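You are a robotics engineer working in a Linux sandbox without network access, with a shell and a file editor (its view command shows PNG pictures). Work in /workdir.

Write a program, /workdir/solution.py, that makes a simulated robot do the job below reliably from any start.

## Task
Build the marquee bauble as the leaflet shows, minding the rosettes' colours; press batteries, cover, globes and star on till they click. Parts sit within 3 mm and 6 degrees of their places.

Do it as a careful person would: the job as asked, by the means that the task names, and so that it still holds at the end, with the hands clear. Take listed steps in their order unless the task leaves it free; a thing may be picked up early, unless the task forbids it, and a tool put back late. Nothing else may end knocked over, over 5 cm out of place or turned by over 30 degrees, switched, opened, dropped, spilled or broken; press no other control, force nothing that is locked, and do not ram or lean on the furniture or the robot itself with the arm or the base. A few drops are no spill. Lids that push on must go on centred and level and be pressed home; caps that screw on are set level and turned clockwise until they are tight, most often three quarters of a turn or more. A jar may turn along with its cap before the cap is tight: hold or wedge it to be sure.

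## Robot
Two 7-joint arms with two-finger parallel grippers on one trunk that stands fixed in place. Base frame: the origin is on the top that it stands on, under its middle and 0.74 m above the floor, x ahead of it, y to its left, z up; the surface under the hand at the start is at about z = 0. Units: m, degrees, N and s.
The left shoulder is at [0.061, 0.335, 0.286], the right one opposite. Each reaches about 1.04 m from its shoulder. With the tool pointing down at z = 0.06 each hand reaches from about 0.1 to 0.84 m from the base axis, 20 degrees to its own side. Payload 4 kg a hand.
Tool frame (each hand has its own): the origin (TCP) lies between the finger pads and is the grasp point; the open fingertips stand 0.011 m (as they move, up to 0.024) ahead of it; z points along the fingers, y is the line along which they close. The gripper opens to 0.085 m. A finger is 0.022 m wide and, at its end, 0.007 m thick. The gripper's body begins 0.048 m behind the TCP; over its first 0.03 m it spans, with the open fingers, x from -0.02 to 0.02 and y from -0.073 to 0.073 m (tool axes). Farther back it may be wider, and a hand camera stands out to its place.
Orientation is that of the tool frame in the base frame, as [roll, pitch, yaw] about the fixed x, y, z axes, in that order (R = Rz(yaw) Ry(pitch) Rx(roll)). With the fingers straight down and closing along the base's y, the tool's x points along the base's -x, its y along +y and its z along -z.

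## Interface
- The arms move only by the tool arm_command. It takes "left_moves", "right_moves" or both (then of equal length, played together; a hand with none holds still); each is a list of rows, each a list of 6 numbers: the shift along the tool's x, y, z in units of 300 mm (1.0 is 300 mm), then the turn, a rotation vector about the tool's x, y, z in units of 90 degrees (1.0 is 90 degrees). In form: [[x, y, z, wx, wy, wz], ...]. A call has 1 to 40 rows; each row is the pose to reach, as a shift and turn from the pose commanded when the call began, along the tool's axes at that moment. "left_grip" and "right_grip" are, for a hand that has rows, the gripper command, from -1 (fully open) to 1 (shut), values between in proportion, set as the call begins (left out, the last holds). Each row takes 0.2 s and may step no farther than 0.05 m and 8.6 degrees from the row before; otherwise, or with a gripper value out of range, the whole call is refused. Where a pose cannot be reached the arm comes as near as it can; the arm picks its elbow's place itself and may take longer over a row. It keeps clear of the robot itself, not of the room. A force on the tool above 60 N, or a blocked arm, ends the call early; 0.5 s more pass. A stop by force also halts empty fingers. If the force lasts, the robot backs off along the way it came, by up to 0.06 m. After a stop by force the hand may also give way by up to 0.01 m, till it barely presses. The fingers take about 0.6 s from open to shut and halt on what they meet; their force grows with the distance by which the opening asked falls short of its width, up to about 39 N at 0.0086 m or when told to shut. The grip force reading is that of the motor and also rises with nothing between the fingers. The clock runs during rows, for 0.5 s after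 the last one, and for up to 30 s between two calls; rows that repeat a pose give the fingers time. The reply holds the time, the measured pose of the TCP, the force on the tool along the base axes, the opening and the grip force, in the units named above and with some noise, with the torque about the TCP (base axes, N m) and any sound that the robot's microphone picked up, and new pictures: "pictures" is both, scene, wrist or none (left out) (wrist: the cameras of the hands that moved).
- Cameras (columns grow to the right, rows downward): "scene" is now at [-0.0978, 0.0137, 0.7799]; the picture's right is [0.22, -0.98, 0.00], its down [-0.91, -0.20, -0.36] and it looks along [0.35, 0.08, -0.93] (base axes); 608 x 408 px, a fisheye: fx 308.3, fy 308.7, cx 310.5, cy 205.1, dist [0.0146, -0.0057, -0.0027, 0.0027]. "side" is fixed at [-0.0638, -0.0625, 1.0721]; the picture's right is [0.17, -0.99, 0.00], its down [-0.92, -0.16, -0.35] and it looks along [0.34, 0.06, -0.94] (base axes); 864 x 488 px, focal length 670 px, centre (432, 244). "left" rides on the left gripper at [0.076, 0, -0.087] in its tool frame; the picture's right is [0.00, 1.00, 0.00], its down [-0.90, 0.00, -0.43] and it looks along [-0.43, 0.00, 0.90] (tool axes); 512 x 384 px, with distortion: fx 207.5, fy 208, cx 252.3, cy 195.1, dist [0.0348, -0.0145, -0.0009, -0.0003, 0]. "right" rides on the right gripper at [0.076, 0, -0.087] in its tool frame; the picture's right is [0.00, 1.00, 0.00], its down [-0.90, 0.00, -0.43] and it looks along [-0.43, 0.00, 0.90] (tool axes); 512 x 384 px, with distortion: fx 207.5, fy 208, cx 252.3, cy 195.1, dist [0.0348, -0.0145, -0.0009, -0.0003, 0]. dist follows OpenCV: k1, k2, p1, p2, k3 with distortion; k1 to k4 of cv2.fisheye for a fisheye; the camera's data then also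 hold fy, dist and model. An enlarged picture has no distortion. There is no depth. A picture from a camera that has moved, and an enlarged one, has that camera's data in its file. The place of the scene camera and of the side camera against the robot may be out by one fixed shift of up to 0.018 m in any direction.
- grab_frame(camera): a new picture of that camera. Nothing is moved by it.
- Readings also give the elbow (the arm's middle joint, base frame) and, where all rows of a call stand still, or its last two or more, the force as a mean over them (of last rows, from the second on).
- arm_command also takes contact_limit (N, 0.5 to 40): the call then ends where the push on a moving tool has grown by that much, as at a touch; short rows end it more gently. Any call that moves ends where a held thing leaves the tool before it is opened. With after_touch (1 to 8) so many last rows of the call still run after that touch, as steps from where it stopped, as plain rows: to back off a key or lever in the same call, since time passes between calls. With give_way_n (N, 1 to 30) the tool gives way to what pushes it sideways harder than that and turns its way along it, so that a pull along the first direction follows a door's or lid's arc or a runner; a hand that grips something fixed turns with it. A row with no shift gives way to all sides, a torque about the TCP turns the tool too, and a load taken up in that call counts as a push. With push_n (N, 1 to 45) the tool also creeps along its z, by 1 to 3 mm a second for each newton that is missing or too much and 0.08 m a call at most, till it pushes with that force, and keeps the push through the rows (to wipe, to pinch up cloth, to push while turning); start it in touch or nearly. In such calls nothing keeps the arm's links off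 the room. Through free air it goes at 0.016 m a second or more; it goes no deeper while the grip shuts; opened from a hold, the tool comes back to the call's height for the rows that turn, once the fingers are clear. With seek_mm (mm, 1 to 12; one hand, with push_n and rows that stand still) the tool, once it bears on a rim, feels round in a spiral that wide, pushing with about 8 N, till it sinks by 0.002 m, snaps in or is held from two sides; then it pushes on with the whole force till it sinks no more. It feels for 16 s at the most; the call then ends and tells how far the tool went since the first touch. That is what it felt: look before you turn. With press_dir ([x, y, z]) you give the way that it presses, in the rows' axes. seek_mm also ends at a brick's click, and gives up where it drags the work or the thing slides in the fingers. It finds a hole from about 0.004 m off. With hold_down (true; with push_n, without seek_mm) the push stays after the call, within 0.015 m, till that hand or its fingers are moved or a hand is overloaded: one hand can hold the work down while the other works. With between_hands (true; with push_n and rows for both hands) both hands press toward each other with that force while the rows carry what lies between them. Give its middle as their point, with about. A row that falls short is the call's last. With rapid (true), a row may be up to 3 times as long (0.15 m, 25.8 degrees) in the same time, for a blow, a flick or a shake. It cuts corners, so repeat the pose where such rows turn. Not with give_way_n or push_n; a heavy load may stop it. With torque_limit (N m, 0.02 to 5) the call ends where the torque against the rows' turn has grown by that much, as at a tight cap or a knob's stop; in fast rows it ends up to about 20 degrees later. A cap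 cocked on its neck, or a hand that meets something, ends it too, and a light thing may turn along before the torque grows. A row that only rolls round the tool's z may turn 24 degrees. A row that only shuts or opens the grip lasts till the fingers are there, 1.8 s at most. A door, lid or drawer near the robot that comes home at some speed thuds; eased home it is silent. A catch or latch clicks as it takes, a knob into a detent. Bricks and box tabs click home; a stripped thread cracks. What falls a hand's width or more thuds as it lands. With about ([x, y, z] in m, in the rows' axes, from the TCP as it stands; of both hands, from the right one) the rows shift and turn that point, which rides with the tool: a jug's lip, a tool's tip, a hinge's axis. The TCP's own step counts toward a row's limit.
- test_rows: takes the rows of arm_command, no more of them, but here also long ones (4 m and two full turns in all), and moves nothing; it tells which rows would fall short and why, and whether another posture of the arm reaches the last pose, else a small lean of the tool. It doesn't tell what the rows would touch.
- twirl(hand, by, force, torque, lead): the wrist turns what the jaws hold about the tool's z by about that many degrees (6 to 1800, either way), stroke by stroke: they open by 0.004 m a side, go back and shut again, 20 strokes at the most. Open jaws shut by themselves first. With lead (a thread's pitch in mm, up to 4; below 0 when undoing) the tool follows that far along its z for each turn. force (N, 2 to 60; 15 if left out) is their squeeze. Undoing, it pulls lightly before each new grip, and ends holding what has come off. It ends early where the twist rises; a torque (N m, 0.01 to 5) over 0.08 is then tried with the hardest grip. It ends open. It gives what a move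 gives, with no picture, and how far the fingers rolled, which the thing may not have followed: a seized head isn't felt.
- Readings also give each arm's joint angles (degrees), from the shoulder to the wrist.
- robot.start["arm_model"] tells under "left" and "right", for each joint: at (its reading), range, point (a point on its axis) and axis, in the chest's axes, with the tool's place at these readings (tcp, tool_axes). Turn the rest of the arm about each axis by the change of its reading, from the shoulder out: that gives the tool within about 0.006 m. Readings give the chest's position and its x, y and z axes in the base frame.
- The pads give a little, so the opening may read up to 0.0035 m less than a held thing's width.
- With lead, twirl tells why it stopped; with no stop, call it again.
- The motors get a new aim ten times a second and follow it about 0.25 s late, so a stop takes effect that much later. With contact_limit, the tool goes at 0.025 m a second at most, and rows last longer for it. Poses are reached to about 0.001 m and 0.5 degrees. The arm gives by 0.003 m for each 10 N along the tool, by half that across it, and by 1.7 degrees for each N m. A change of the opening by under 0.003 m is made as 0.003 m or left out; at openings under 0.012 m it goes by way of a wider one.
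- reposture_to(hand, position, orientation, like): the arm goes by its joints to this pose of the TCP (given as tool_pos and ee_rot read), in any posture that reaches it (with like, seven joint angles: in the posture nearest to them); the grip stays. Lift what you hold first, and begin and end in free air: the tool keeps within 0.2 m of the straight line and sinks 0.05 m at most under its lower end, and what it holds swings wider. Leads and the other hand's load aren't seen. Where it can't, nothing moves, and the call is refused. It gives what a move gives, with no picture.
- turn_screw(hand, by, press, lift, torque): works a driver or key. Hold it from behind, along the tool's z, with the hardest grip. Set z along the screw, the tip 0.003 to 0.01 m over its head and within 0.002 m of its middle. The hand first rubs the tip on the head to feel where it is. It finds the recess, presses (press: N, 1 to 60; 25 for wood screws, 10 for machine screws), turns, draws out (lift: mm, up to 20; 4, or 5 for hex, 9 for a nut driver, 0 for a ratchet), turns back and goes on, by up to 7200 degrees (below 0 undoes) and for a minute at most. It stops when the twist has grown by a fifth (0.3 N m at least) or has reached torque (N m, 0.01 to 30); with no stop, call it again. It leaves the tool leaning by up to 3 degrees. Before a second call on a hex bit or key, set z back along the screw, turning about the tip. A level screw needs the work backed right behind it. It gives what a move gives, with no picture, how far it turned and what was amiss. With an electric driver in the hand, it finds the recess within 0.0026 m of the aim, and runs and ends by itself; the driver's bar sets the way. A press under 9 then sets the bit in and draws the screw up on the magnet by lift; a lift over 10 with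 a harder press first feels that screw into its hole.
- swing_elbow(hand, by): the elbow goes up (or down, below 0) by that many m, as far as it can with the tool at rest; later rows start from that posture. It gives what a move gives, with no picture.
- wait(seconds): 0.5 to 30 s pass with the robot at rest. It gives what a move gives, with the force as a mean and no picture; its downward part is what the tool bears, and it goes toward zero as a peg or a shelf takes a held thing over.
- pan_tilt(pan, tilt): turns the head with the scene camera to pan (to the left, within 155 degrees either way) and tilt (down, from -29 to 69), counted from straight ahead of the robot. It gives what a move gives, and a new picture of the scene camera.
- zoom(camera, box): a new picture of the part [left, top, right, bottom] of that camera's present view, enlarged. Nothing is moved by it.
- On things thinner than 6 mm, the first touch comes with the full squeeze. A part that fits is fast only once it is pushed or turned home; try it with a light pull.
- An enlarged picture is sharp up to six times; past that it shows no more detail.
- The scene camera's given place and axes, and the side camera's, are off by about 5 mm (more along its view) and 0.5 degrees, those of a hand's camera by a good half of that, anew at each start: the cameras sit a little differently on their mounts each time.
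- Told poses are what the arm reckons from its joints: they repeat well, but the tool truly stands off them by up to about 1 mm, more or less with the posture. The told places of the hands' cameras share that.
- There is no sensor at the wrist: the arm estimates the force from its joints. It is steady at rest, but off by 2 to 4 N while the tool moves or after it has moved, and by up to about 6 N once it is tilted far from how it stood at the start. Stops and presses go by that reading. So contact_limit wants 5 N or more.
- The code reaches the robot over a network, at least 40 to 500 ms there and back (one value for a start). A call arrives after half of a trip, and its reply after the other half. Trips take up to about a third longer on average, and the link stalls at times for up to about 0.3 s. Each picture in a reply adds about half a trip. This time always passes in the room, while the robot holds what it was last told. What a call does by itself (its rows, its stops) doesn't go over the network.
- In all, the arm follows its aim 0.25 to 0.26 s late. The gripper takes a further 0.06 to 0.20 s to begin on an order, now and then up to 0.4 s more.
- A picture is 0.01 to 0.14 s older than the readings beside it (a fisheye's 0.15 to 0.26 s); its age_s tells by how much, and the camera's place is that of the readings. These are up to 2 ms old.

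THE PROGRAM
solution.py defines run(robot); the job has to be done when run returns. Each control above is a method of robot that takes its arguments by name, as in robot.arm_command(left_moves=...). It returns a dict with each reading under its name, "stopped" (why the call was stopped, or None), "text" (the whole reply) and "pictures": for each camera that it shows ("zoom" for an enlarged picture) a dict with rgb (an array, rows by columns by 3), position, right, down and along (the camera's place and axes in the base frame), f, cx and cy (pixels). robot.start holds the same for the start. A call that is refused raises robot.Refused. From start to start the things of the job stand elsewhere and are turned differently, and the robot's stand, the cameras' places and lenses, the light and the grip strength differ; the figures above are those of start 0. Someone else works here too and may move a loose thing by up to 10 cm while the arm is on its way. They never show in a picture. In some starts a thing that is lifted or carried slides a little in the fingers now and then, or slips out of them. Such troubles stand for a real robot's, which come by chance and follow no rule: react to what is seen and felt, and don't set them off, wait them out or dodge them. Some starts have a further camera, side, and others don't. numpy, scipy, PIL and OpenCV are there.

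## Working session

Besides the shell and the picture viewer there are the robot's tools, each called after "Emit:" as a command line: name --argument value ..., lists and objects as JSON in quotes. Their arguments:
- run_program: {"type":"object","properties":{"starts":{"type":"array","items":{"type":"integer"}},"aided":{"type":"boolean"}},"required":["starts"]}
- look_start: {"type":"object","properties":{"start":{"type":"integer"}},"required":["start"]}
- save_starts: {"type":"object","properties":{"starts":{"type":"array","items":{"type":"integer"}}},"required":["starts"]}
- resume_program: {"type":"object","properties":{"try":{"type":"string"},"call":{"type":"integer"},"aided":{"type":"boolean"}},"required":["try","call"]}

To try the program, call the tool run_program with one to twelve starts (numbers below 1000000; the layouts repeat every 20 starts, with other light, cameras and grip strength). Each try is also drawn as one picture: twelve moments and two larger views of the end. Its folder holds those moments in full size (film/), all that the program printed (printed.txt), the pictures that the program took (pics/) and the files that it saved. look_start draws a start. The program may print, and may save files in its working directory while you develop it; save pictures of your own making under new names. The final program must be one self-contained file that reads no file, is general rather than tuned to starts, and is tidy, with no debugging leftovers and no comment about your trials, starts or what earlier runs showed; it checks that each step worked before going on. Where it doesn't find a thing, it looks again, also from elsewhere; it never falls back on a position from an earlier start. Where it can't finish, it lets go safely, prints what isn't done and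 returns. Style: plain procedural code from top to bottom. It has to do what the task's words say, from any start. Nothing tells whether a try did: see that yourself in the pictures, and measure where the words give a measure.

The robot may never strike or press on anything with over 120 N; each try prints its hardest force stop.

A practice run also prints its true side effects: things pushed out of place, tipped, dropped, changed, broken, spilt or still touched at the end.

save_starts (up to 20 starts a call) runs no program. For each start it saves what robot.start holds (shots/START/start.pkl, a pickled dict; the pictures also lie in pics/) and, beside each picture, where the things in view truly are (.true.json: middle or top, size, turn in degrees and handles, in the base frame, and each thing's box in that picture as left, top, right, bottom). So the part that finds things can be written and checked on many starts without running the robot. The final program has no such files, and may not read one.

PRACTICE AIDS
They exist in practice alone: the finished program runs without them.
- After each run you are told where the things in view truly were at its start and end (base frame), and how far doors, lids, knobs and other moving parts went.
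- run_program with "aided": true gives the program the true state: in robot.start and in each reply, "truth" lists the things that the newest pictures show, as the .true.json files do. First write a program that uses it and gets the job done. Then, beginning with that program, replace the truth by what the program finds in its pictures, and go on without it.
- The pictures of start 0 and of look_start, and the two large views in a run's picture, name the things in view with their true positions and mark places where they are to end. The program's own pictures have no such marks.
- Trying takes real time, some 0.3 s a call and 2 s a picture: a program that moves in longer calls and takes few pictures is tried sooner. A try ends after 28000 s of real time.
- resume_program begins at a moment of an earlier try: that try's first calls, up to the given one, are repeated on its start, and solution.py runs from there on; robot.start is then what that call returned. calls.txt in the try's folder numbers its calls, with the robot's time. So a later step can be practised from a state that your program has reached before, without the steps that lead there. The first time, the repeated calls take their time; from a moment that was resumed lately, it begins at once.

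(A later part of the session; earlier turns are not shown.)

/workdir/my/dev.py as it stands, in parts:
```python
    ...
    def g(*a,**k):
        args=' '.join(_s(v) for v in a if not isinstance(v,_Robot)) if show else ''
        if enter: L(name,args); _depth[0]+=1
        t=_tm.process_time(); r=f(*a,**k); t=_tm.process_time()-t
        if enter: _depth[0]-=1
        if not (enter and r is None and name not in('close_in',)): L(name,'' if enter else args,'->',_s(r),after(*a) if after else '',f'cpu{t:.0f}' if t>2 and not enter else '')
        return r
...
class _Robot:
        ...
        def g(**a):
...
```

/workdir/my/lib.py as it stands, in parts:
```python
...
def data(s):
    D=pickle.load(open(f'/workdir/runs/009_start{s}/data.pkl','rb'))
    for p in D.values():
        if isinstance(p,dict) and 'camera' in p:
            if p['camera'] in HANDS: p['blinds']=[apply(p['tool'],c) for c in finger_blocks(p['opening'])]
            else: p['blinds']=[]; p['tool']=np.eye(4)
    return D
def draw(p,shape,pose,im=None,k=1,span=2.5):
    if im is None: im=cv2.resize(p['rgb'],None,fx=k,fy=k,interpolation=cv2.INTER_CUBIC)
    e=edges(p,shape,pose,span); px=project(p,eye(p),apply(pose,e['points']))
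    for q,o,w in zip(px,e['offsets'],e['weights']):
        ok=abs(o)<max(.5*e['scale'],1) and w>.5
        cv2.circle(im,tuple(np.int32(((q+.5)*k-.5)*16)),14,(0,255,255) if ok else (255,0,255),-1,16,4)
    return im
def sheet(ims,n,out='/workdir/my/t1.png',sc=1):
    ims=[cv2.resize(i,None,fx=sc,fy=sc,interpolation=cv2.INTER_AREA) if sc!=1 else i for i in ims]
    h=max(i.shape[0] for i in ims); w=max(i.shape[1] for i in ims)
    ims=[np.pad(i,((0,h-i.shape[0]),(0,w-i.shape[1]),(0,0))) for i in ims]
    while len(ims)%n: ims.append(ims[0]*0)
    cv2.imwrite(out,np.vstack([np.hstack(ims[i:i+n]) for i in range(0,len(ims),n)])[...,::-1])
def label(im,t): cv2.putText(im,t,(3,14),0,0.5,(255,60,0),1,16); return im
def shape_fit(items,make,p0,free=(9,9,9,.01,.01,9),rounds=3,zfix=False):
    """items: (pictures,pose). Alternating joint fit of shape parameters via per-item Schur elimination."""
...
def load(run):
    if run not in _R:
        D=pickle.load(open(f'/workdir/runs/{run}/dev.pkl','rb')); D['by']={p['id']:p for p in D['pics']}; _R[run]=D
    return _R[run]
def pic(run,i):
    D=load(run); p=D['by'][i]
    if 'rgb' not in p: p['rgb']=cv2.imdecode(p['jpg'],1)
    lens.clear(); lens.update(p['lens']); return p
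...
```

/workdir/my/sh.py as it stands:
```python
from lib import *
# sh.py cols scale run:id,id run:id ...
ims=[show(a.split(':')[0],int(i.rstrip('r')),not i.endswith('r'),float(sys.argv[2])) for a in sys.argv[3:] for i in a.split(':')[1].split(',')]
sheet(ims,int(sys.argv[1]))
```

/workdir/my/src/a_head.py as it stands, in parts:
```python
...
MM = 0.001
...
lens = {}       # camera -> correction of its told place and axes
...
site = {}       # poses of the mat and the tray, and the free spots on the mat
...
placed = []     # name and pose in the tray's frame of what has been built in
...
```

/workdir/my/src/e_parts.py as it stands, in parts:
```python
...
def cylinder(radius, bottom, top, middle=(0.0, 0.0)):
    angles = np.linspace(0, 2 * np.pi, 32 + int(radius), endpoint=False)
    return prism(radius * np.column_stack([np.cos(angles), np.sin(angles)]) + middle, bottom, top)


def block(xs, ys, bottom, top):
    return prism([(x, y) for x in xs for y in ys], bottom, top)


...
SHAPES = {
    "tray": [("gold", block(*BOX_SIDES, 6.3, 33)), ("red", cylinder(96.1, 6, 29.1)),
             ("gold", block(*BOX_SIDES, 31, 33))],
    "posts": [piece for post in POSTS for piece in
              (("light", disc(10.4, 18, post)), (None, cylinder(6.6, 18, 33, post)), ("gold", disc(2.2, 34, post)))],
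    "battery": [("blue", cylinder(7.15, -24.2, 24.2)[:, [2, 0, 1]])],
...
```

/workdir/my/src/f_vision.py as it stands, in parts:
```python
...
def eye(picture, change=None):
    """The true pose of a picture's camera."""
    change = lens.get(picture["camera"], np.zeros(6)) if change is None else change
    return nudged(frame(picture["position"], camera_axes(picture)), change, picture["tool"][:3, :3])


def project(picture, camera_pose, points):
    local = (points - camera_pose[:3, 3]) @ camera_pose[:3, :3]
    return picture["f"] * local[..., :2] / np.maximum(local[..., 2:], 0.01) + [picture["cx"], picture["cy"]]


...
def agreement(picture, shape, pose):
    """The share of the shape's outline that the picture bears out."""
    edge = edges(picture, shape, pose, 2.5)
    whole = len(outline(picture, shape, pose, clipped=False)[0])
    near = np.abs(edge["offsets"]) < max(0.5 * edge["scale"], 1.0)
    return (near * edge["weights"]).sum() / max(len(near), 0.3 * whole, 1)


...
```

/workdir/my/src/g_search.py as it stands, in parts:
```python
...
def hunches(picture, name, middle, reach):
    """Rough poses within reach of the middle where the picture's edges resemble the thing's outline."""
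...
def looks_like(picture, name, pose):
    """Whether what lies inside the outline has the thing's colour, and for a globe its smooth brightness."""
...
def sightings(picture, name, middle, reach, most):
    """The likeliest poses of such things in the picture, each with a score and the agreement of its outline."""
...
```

View /workdir/my/t1.png

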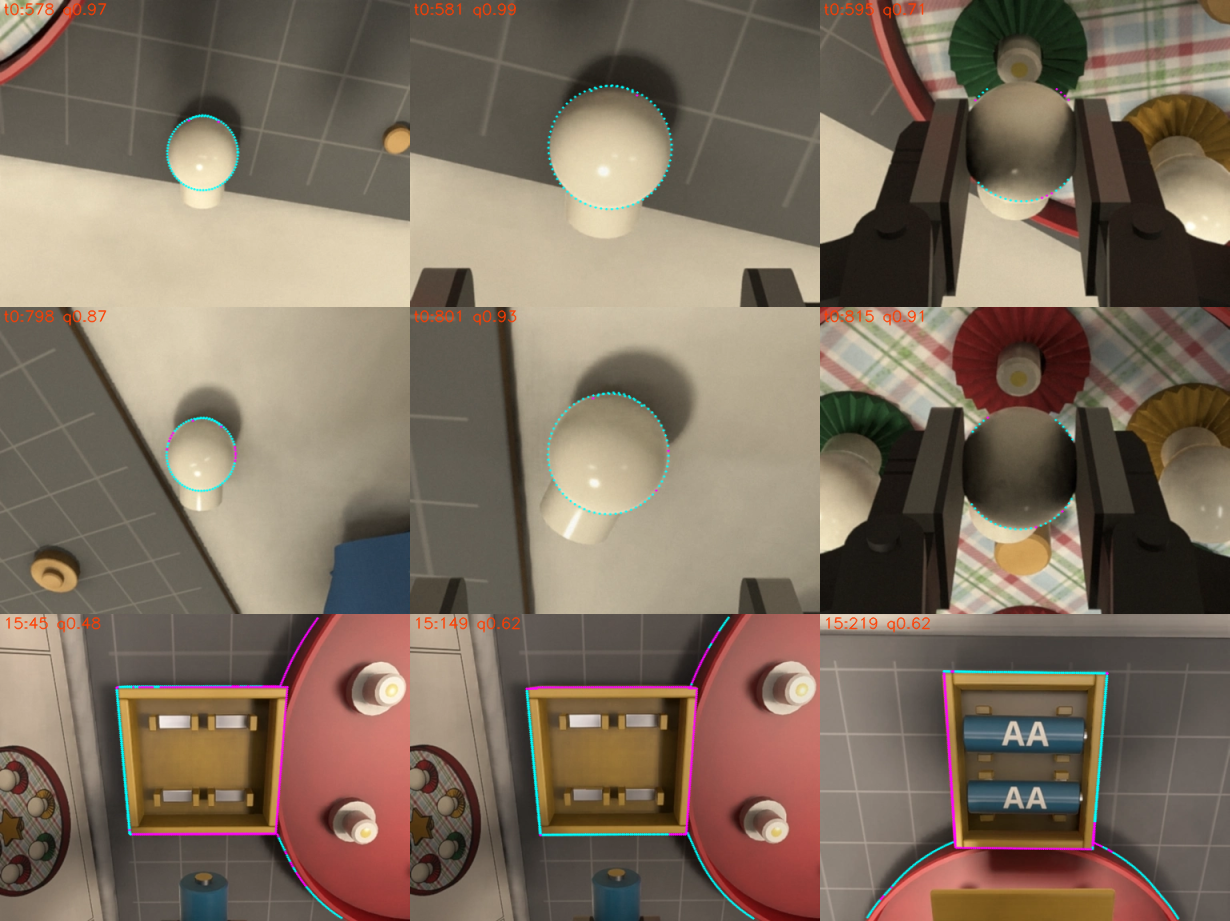

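```bash
cd /workdir; ls shots | wc -l; ls shots/0 shots/0/pics; python3 - <<'E'
import json,glob,collections
import numpy as np
R=collections.defaultdict(list)
for s in range(20):
    seen=set()
    for f in glob.glob(f'shots/{s}/pics/*.true.json'):
        d=json.load(open(f))
        d=d if isinstance(d,list) else d.get('things',d)
        for t in d:
            p=t.get('middle') or t.get('top'); k=(t['name'],tuple(np.round(p,3)))
            if k not in seen: seen.add(k); R[t['name']].append((s,*p))
for n,v in R.items():
    v=np.array(v); print(n,len(v),v[:,1:].min(0),v[:,1:].max(0))
print([(int(a[0]),round(a[1]*1000),round(a[2]*1000)) for a in R['glitter star']])
print([(int(a[0]),round(a[1]*1000),round(a[2]*1000)) for a in R['light globe'] if a[3]<0.016])
E
```

```text
20
shots/0:
pics
start.pkl

shots/0/pics:
000_left.json
000_left.png
000_left.true.json
000_right.json
000_right.png
000_right.true.json
000_scene.json
000_scene.png
000_scene.true.json
000_side.json
000_side.png
000_side.true.jsonTraceback (most recent call last):
  File "<stdin>", line 10, in <module>
    return _wrapfunc(a, 'round', decimals=decimals, out=out)
    return _wrapit(obj, method, *args, **kwds)
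    result = getattr(arr, method)(*args, **kwds)
TypeError: unsupported operand type(s) for *: 'NoneType' and 'float'
```

```bash
cd /workdir/my; python3 sh.py 2 1.3 013_start15:45,219 013_start5:122 013_start0:157
```

```text
Traceback (most recent call last):
  File "/workdir/my/sh.py", line 3, in <module>
    ims=[show(a.split(':')[0],int(i.rstrip('r')),not i.endswith('r'),float(sys.argv[2])) for a in sys.argv[3:] for i in a.split(':')[1].split(',')]
         ~~~~^^^^^^^^^^^^^^^^^^^^^^^^^^^^^^^^^^^^^^^^^^^^^^^^^^^^^^^^^^^^^^^^^^^^^^^^^^^
  File "/workdir/my/lib.py", line 62, in show
    p=pic(run,i); im=p['rgb'].copy(); fs=[f for f in load(run)['fits'] if f[0][-1]==i]; t=f'{run[-2:]}:{i}'
  File "/workdir/my/lib.py", line 58, in pic
    D=load(run); p=D['by'][i]
                   ~~~~~~~^^^
KeyError: 157
```

View /workdir/my/t1.png

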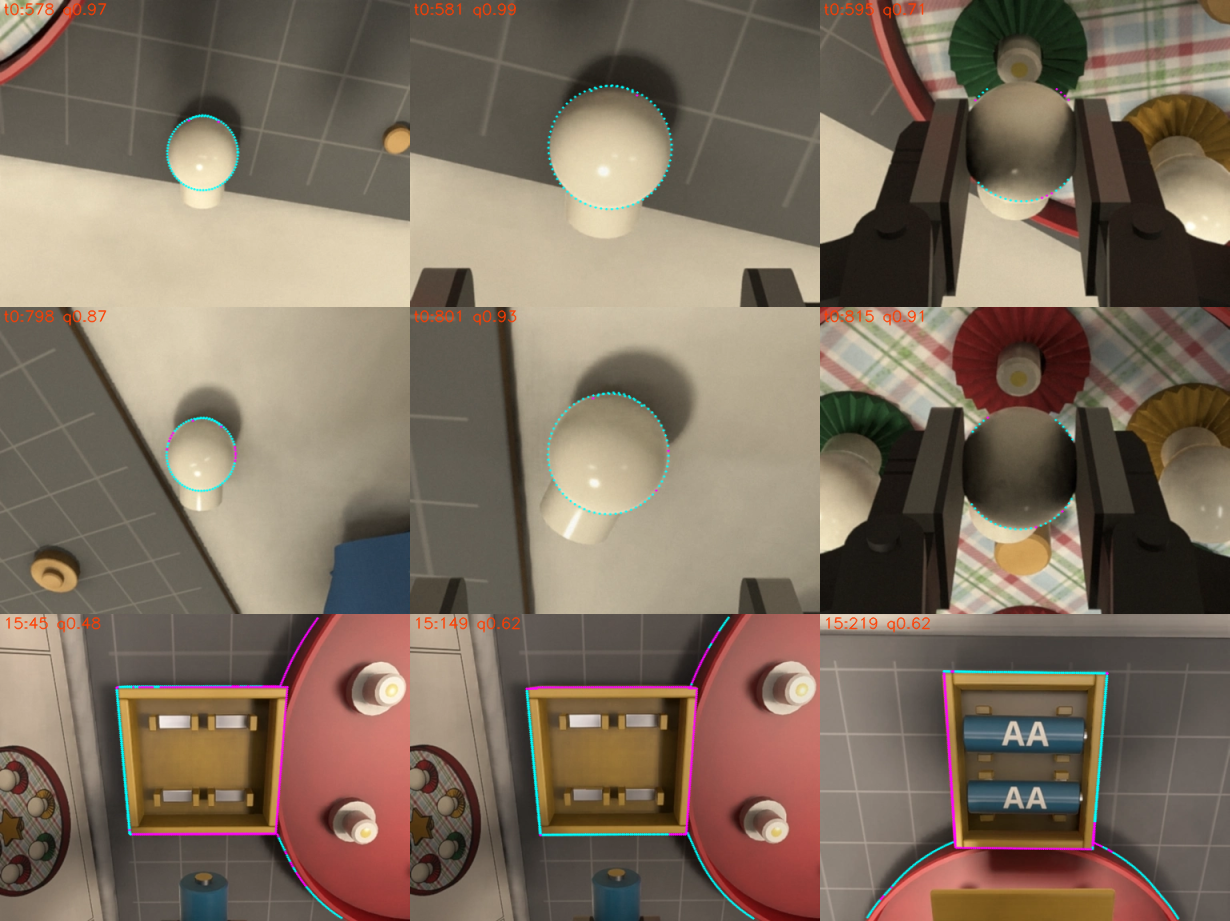

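```bash
cd /workdir; python3 - <<'E'
import json,glob,collections
import numpy as np
R=collections.defaultdict(list)
for s in range(20):
    seen=set()
    for f in glob.glob(f'shots/{s}/pics/*.true.json'):
        d=json.load(open(f))
        d=d if isinstance(d,list) else d.get('things',d)
        for t in d:
            p=t.get('middle') or t.get('top')
            if p is None: continue
            k=(t['name'],tuple(np.round(p,3)))
            if k not in seen: seen.add(k); R[t['name']].append((s,*p))
for n,v in R.items():
    v=np.array(v); print(n,len(v),v[:,1:].min(0),v[:,1:].max(0))
print([(int(a[0]),round(a[1]*1000),round(a[2]*1000)) for a in R['glitter star']])
print([(int(a[0]),round(a[1]*1000),round(a[2]*1000)) for a in R['light globe'] if a[3]<0.016])
E
cd my; cat > t_box.py <<'E'
from lib import *
items=[]
for s in (0,2,5,15):
    run=f'013_start{s}'; D=load(run); seen=set()
    for f in D['fits']:
        if f[1]=='tray' and len(f[3])==6 and f[3][0]==4 and f[0][0] not in seen:
            best=max((g for g in D['fits'] if g[0]==f[0]),key=lambda g:g[-1]); seen.add(f[0][0])
            p=pic(run,f[0][0]); cam=eye(p); q=dict(p,position=cam[:3,3],right=cam[:3,0],down=cam[:3,1],along=cam[:3,2],camera='x')
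            if s==15 and len(seen) in(2,3,4,5,6,7): continue
            items.append(([q],best[4],s,f[0][0]))
lens.clear()
def make(p):
    b=((p[0],p[1]),(-p[2],p[2]))
    return [("gold", block(*b, 6.3, 33)), ("red", cylinder(p[3], 6, 29.1)),("gold", block(*b, 31, 33))]
p,poses=shape_fit([i[:2] for i in items],make,[92.8,160.8,31,96.1])
for it,po in zip(items,poses):
    print(it[2:],(po-it[1])[:2,3]/MM,round(agreement(it[0][0],SHAPES['tray'],it[1]),2),round(agreement(it[0][0],make(p),po),2))
for s in (0,2,5,15):
    print(s,shape_fit([i[:2] for i in items if i[2]==s],make,p,rounds=1)[0])
sheet([cv2.resize(draw(it[0][0],make(p),po),None,fx=1.2,fy=1.2) for it,po in list(zip(items,poses))[1::4]],2)
E
python3 t_box.py
```

```text
[]
[]
 params [ 94.21 163.7   31.8   97.73] +- [0.78 1.34 0.28 0.82]
 params [ 94.65 164.68  32.12  98.25] +- [0.87 1.52 0.31 0.92]
 params [ 94.4  164.31  32.11  98.01] +- [0.39 0.66 0.16 0.4 ]
(0, 45) [-1.64 -0.07] 0.84 0.48
(0, 80) [-2.86  0.67] 0.57 0.77
(0, 118) [-2.48 -0.12] 0.68 0.82
(2, 46) [-3.02  0.85] 0.51 0.72
(2, 81) [-2.15  0.07] 0.77 0.46
(2, 121) [ 0.89 -0.49] 0.49 0.55
(5, 47) [-2.88  0.64] 0.54 0.79
(5, 83) [-2.8   0.77] 0.8 0.72
(5, 122) [ 0.91 -0.03] 0.55 0.52
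(15, 45) [-1.83 -0.22] 0.42 0.52
(15, 129) [-1.86 -0.14] 0.44 0.54
(15, 149) [-1.9  -0.52] 0.61 0.49
(15, 181) [-1.53 -1.07] 0.62 0.48
(15, 219) [-3.37 -0.02] 0.59 0.64
 params [ 94.74 165.19  32.37  98.48] +- [1.86 3.2  0.65 1.94]
0 [ 94.74 165.19  32.37  98.48]
 params [ 94.21 164.11  32.12  97.83] +- [1.42 2.49 0.53 1.5 ]
2 [ 94.21 164.11  32.12  97.83]
 params [ 94.48 164.79  32.29  98.21] +- [0.66 1.13 0.3  0.67]
5 [ 94.48 164.79  32.29  98.21]
 params [ 94.81 165.06  32.27  98.47] +- [1.34 2.37 0.51 1.43]
15 [ 94.81 165.06  32.27  98.47]
```

View /workdir/my/t1.png

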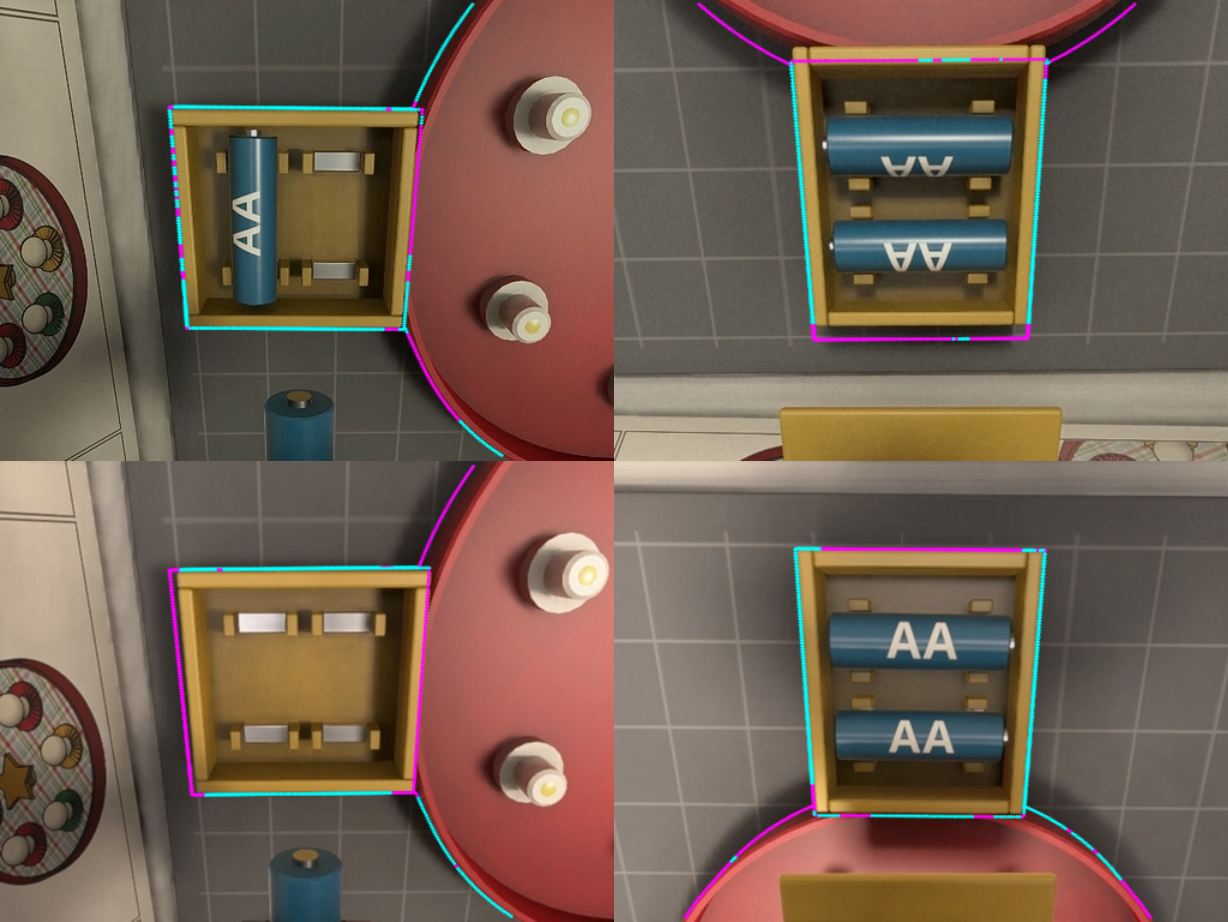

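```bash
cd /workdir; head -c 700 shots/0/pics/000_scene.true.json; echo; cd my; python3 - <<'E'
from lib import *
for s in (0,15):
    D=load(f'013_start{s}'); print([p['id'] for p in D['pics'] if p['camera']=='scene'])
E
grep -n "survey" ../runs/013_start0/log.txt ../runs/013_start15/log.txt
```

```text
{"time_s": 0.0, "things": [{"name": "plaid insert", "centre": [0.44, 0.363, 0.019], "size": [0.182, 0.182, 0.021], "yaw": -140.0, "tilt": 5, "foot_top_z": [-0.003, 0.041], "box": [216, 93, 272, 139]}, {"name": "paper rosette", "centre": [0.477, -0.19, 0.016], "size": [0.04, 0.04, 0.005], "yaw": -90.0, "tilt": 0, "foot_top_z": [0.013, 0.018], "box": [412, 131, 425, 143]}, {"name": "paper rosette", "centre": [0.402, -0.265, 0.016], "size": [0.04, 0.04, 0.005], "yaw": -90.0, "tilt": 0, "foot_top_z": [0.013, 0.018], "box": [434, 157, 447, 169]}, {"name": "paper rosette", "centre": [0.477, -0.34, 0.016], "size": [0.04, 0.04, 0.005], "yaw": -90.0, "tilt": 0, "foot_top_z": [0.013, 0.018], "box": [4
[4, 5, 6, 25, 26, 27, 99, 100, 101, 137, 138, 139, 169, 170, 171, 337, 338, 339, 709, 710, 711, 871, 872, 873, 895, 896, 897, 919, 920, 921, 942, 943, 944, 966, 967, 968, 989, 990, 991, 1012, 1013, 1014, 1035, 1036, 1037, 1058, 1059, 1060, 1082, 1083, 1084]
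[4, 5, 6, 25, 26, 27, 47, 48, 49, 73, 74, 75, 99, 100, 101, 125, 126, 127, 200, 201, 202, 238, 239, 240, 270, 271, 272, 436, 437, 438]
../runs/013_start0/log.txt:6:[23 t38] survey 
../runs/013_start0/log.txt:57:[96 t139] survey 
../runs/013_start0/log.txt:82:[135 t197] survey 
../runs/013_start0/log.txt:106:[167 t247] survey 
../runs/013_start0/log.txt:228:[334 t440] survey 
../runs/013_start0/log.txt:501:[707 t933]  survey 
../runs/013_start15/log.txt:6:[23 t38] survey 
../runs/013_start15/log.txt:125:[197 t270] survey 
../runs/013_start15/log.txt:150:[236 t328] survey 
../runs/013_start15/log.txt:174:[268 t378] survey 
../runs/013_start15/log.txt:296:[434 t570] survey 
```

```bash
cd /workdir; python3 - <<'E'
import json,glob,collections
import numpy as np
R=collections.defaultdict(list)
for s in range(20):
    seen=set()
    for f in glob.glob(f'shots/{s}/pics/*.true.json'):
        for t in json.load(open(f))['things']:
            p=t.get('centre')
            if p is None: continue
            k=(t['name'],tuple(np.round(p,3)))
            if k not in seen: seen.add(k); R[t['name']].append((s,*p))
for n,v in R.items():
    v=np.array(v); print(n,len(v),v[:,1:].min(0),v[:,1:].max(0))
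print([(int(a[0]),round(a[1]*1000),round(a[2]*1000)) for a in R['glitter star']])
print([(int(a[0]),round(a[1]*1000),round(a[2]*1000)) for a in R['light globe'] if a[3]<0.016])
E
cd my; cat > t_sv.py <<'E'
from lib import *
ims=[]
for s,ids in ((0,(337,338,339)),(15,(436,437,438))):
    run=f'013_start{s}'; D=load(run); site.update(D['site']); placed.clear()
    for i,y in zip(ids,(0,.36,-.36)):
        p=pic(run,i); im=p['rgb'].copy()
        for sc,q,po in sightings(p,'globe',np.array([.35,y,.0175]),.3,10):
            u=project(p,eye(p),po[:3,3]); cv2.putText(im,f'{sc*100:.0f}/{q*100:.0f}',(int(u[0])+8,int(u[1])-8),0,.38,(255,0,0),1,16)
        ims.append(im)
print(im.shape); sheet(ims,3,sc=.85)
E
python3 t_sv.py
```

```text
plaid insert 20 [0.388 0.211 0.017] [0.481 0.486 0.024]
paper rosette 120 [ 0.402 -0.44   0.016] [ 0.477 -0.09   0.016]
light globe 120 [ 0.203 -0.532  0.012] [0.575 0.046 0.019]
glitter star 20 [ 0.09  -0.036  0.007] [0.355 0.368 0.013]
battery 40 [0.273 0.13  0.013] [0.273 0.42  0.013]
[(0, 136, 206), (1, 125, 93), (2, 147, 132), (3, 143, 18), (4, 115, 139), (5, 196, -36), (6, 166, 158), (7, 332, 322), (8, 183, 99), (9, 315, 166), (10, 120, -6), (11, 238, 70), (12, 140, 32), (13, 355, 131), (14, 158, 34), (15, 172, 368), (16, 220, 126), (17, 90, 88), (18, 124, 227), (19, 252, 131)]
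[(0, 435, -438), (1, 447, -448), (2, 310, -532), (3, 479, -439), (3, 292, -433), (4, 359, -426), (4, 545, -328), (4, 215, -412), (5, 542, -418), (5, 566, -506), (5, 220, -390), (6, 575, -221), (6, 291, -382), (6, 217, -262), (6, 216, -127), (7, 223, 46), (8, 541, -398), (9, 218, -337), (9, 484, -451), (10, 224, -400), (10, 216, -220), (10, 418, -430), (10, 203, -83), (11, 434, -499), (11, 215, -349), (12, 549, -329), (12, 224, -361), (13, 509, -440), (14, 223, -292), (14, 223, -211), (15, 218, 28), (15, 541, -282), (16, 542, -406), (17, 219, -259), (17, 542, -333), (18, 266, -448), (18, 403, -432), (18, 329, -454), (19, 281, -457)]
(608, 608, 3)
```

View /workdir/my/t1.png

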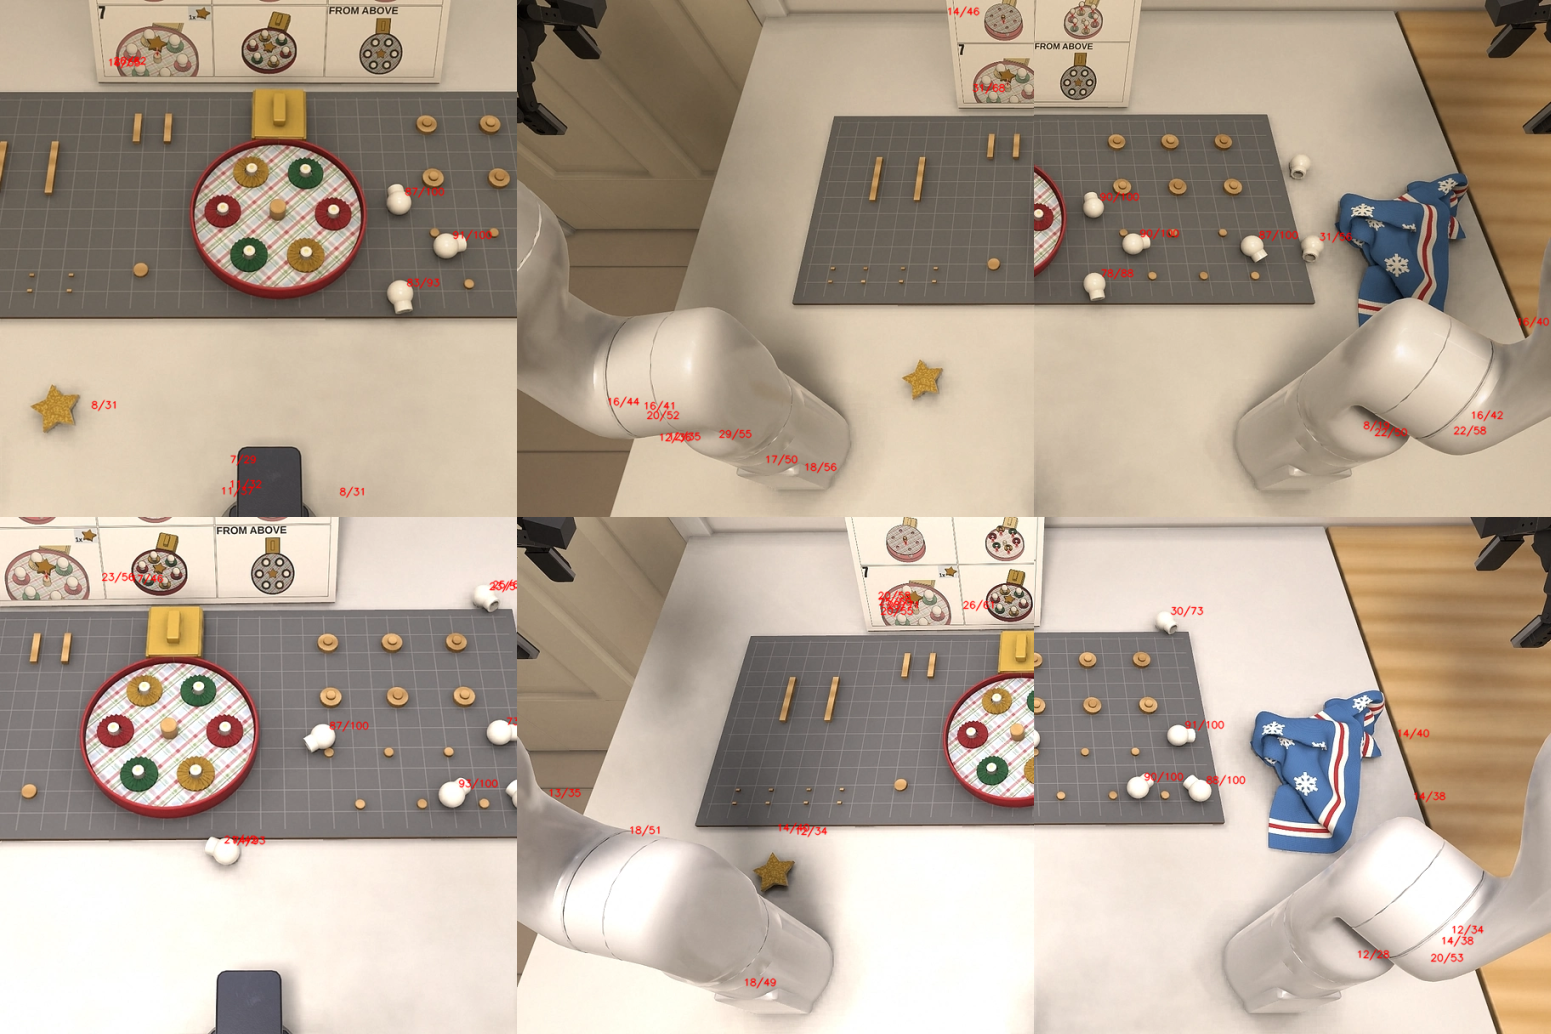

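```bash
cd /workdir/my; cat t_find3.py | head -40; python3 - <<'E'
from lib import *
D=data(0); print([(k,type(v).__name__) for k,v in D.items()][:40])
D=load('013_start0'); p=D['by'][339]; print([(t['name'],t['centre'],t['yaw'],t.get('tilt')) for t in p['truth'] if 'globe' in t['name']]); print(D['calls'][0][3].keys())
E
```

```text
from lib import *
import time
cal=pickle.load(open('cal.pkl','rb'))
tn={'battery':'battery','insert':'plaid insert','globe':'light globe','star':'glitter star'}
for s in S[int(sys.argv[1])::2]:
    D=data(s); tray=cal[s,'right'][1]; lens.clear(); site.clear(); p=D['tile1']
    ps=sightings(p,'tray',np.array([.35,0,0]),.3,2)[0][2]
    lens['scene']=np.r_[(tray-ps)[:3,3]/MM,0,0,0]; site['mat']=site['tray']=tray; txt=''
    for name in ('globe','star','insert','battery','gold rosette'):
        T=[np.array(x['centre']) for x in D['truth'] if x['name']==tn.get(name,'paper rosette')]; R=[]
        for i,y in enumerate((.36,0,-.36)): R+=sightings(D[f'tile{i}'],name,np.array([.35,y,RESTS[name][0]*MM]),.3,12 if name=='globe' else 3)
        R.sort(key=lambda r:-r[0]); K=[]
        for r in R:
            if all(np.linalg.norm((r[2]-k[2])[:2,3])>.025 for k in K): K.append(r)
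        txt+=' '+name[:4]+':'+' '.join(('%d' if min(np.linalg.norm(k[2][:2,3]-c[:2]) for c in T)<.025 else '(%d)')%(100*k[0]) for k in K[:{'globe':9,'battery':4,'gold rosette':3}.get(name,2)])
    print(s,txt)
    for h in HANDS: lens[h]=cal[s,h][0]
    txt=''
    for k in [f'globe{i}' for i in range(6)]+['star','insert','bat0','cover','ros2']:
        p=D[k]; name={'bat0':'battery','ros2':'gold rosette'}.get(k,k.rstrip('012345')); c=np.r_[p['truth']['centre'][:2],RESTS[name][0]*MM]
        R=sightings(p,name,c+[.008,.005,0],.04 if k!='cover' else .08,2)
        txt+=f' {k[:2]}:'+(('%d/%d'%(100*R[0][0],100*R[0][1])) if R else 'NONE')
        if R and name=='globe': txt+='(%+d,%+.0f)'%(np.linalg.norm(lean_of(R[0][2][:3,2]))-p['truth']['tilt'],(apply(R[0][2],[0,0,-.003])-p['truth']['centre'])[2]/MM)
    print('  ',txt)
[('plain', 'dict'), ('truth', 'list'), ('tile0', 'dict'), ('tile1', 'dict'), ('tile2', 'dict'), ('leaf', 'dict'), ('cal_left0', 'dict'), ('cal_left1', 'dict'), ('cal_left2', 'dict'), ('box', 'dict'), ('cover', 'dict'), ('insert', 'dict'), ('bat0', 'dict'), ('bat1', 'dict'), ('star', 'dict'), ('cal_right0', 'dict'), ('cal_right1', 'dict'), ('cal_right2', 'dict'), ('ros0', 'dict'), ('ros1', 'dict'), ('ros2', 'dict'), ('globe0', 'dict'), ('globe1', 'dict'), ('globe2', 'dict'), ('globe3', 'dict'), ('globe4', 'dict'), ('globe5', 'dict')]
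[('light globe', [0.368, -0.147, 0.018], -61.0, 80), ('light globe', [0.435, -0.438, 0.013], -112.0, 94), ('light globe', [0.252, -0.14, 0.018], 123.0, 80), ('light globe', [0.308, -0.425, 0.013], -111.0, 96), ('light globe', [0.305, -0.347, 0.018], -82.0, 80), ('light globe', [0.312, -0.196, 0.018], -140.0, 80)]
dict_keys(['stopped', 'time_s', 'left_tool_pos', 'left_ee_rot', 'left_ft_force', 'left_ft_torque', 'left_opening', 'left_grasp_force', 'left_joint angles', 'left_elbow', 'right_tool_pos', 'right_ee_rot', 'right_ft_force', 'right_ft_torque', 'right_opening', 'right_grasp_force', 'right_joint angles', 'right_elbow', 'chest position', 'chest axes', 'head pan, tilt'])
```

```bash
cd /workdir/my; cat > t_gl.py <<'E'
from lib import *
cal=pickle.load(open('cal.pkl','rb'))
def sets():
    for s in S:
        D=data(s); tray=cal[s,'right'][1]; lens.clear(); site.clear(); p=D['tile1']
        ps=sightings(p,'tray',np.array([.35,0,0]),.3,2)[0][2]
        lens['scene']=np.r_[(tray-ps)[:3,3]/MM,0,0,0]
        yield s,[(D['tile1'],0),(D['tile0'],.36),(D['tile2'],-.36)],tray,dict(lens),[np.array(x['centre']) for x in D['truth'] if 'globe' in x['name']]
    for s,ids in ((0,(337,338,339)),(15,(436,437,438)),(2,None),(5,None)):
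        run=f'013_start{s}'; D=load(run)
        if ids is None: ids=[p['id'] for p in D['pics'] if p['camera']=='scene'][-3:]
        P=[pic(run,i) for i in ids]; T={tuple(t['centre']) for p in P for t in p['truth'] if 'globe' in t['name']}
        yield s+100,list(zip(P,(0,.36,-.36))),D['site']['mat'],dict(lens),[np.array(t) for t in T]
if __name__=='__main__':
    A=list(sets()); 
    for a in A:
        for p,_ in a[1]:
            for k in [k for k in p if isinstance(k,tuple)]: del p[k]
    pickle.dump(A,open('sv.pkl','wb'))
    ims=[]
    for s,P,tray,ln,T in A:
        lens.clear(); lens.update(ln); done=[]
        for c in T:
            if c[2]>.016 or any(np.linalg.norm(c-d)<.02 for d in done): continue
            done.append(c)
            p,y=P[0] if c[1]>-.2 else P[2]
            u=project(p,eye(p),c).astype(int); im=np.pad(p['rgb'],((40,40),(40,40),(0,0)))[u[1]+8:u[1]+72,u[0]+8:u[0]+72]
            H=[h for h in hunches(p,'globe',np.array([.35,y,.0175]),.3) if np.linalg.norm(h[1][:2,3]-c[:2])<.02]
            t=f'{s} '+(f'{H[0][0]:.2f} {looks_like(p,"globe",H[0][1])}' if H else '-')
            ims.append(label(cv2.resize(im,None,fx=3,fy=3,interpolation=cv2.INTER_CUBIC),t))
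    sheet(ims,7)
E
python3 t_gl.py
```

```text
(no output)
```

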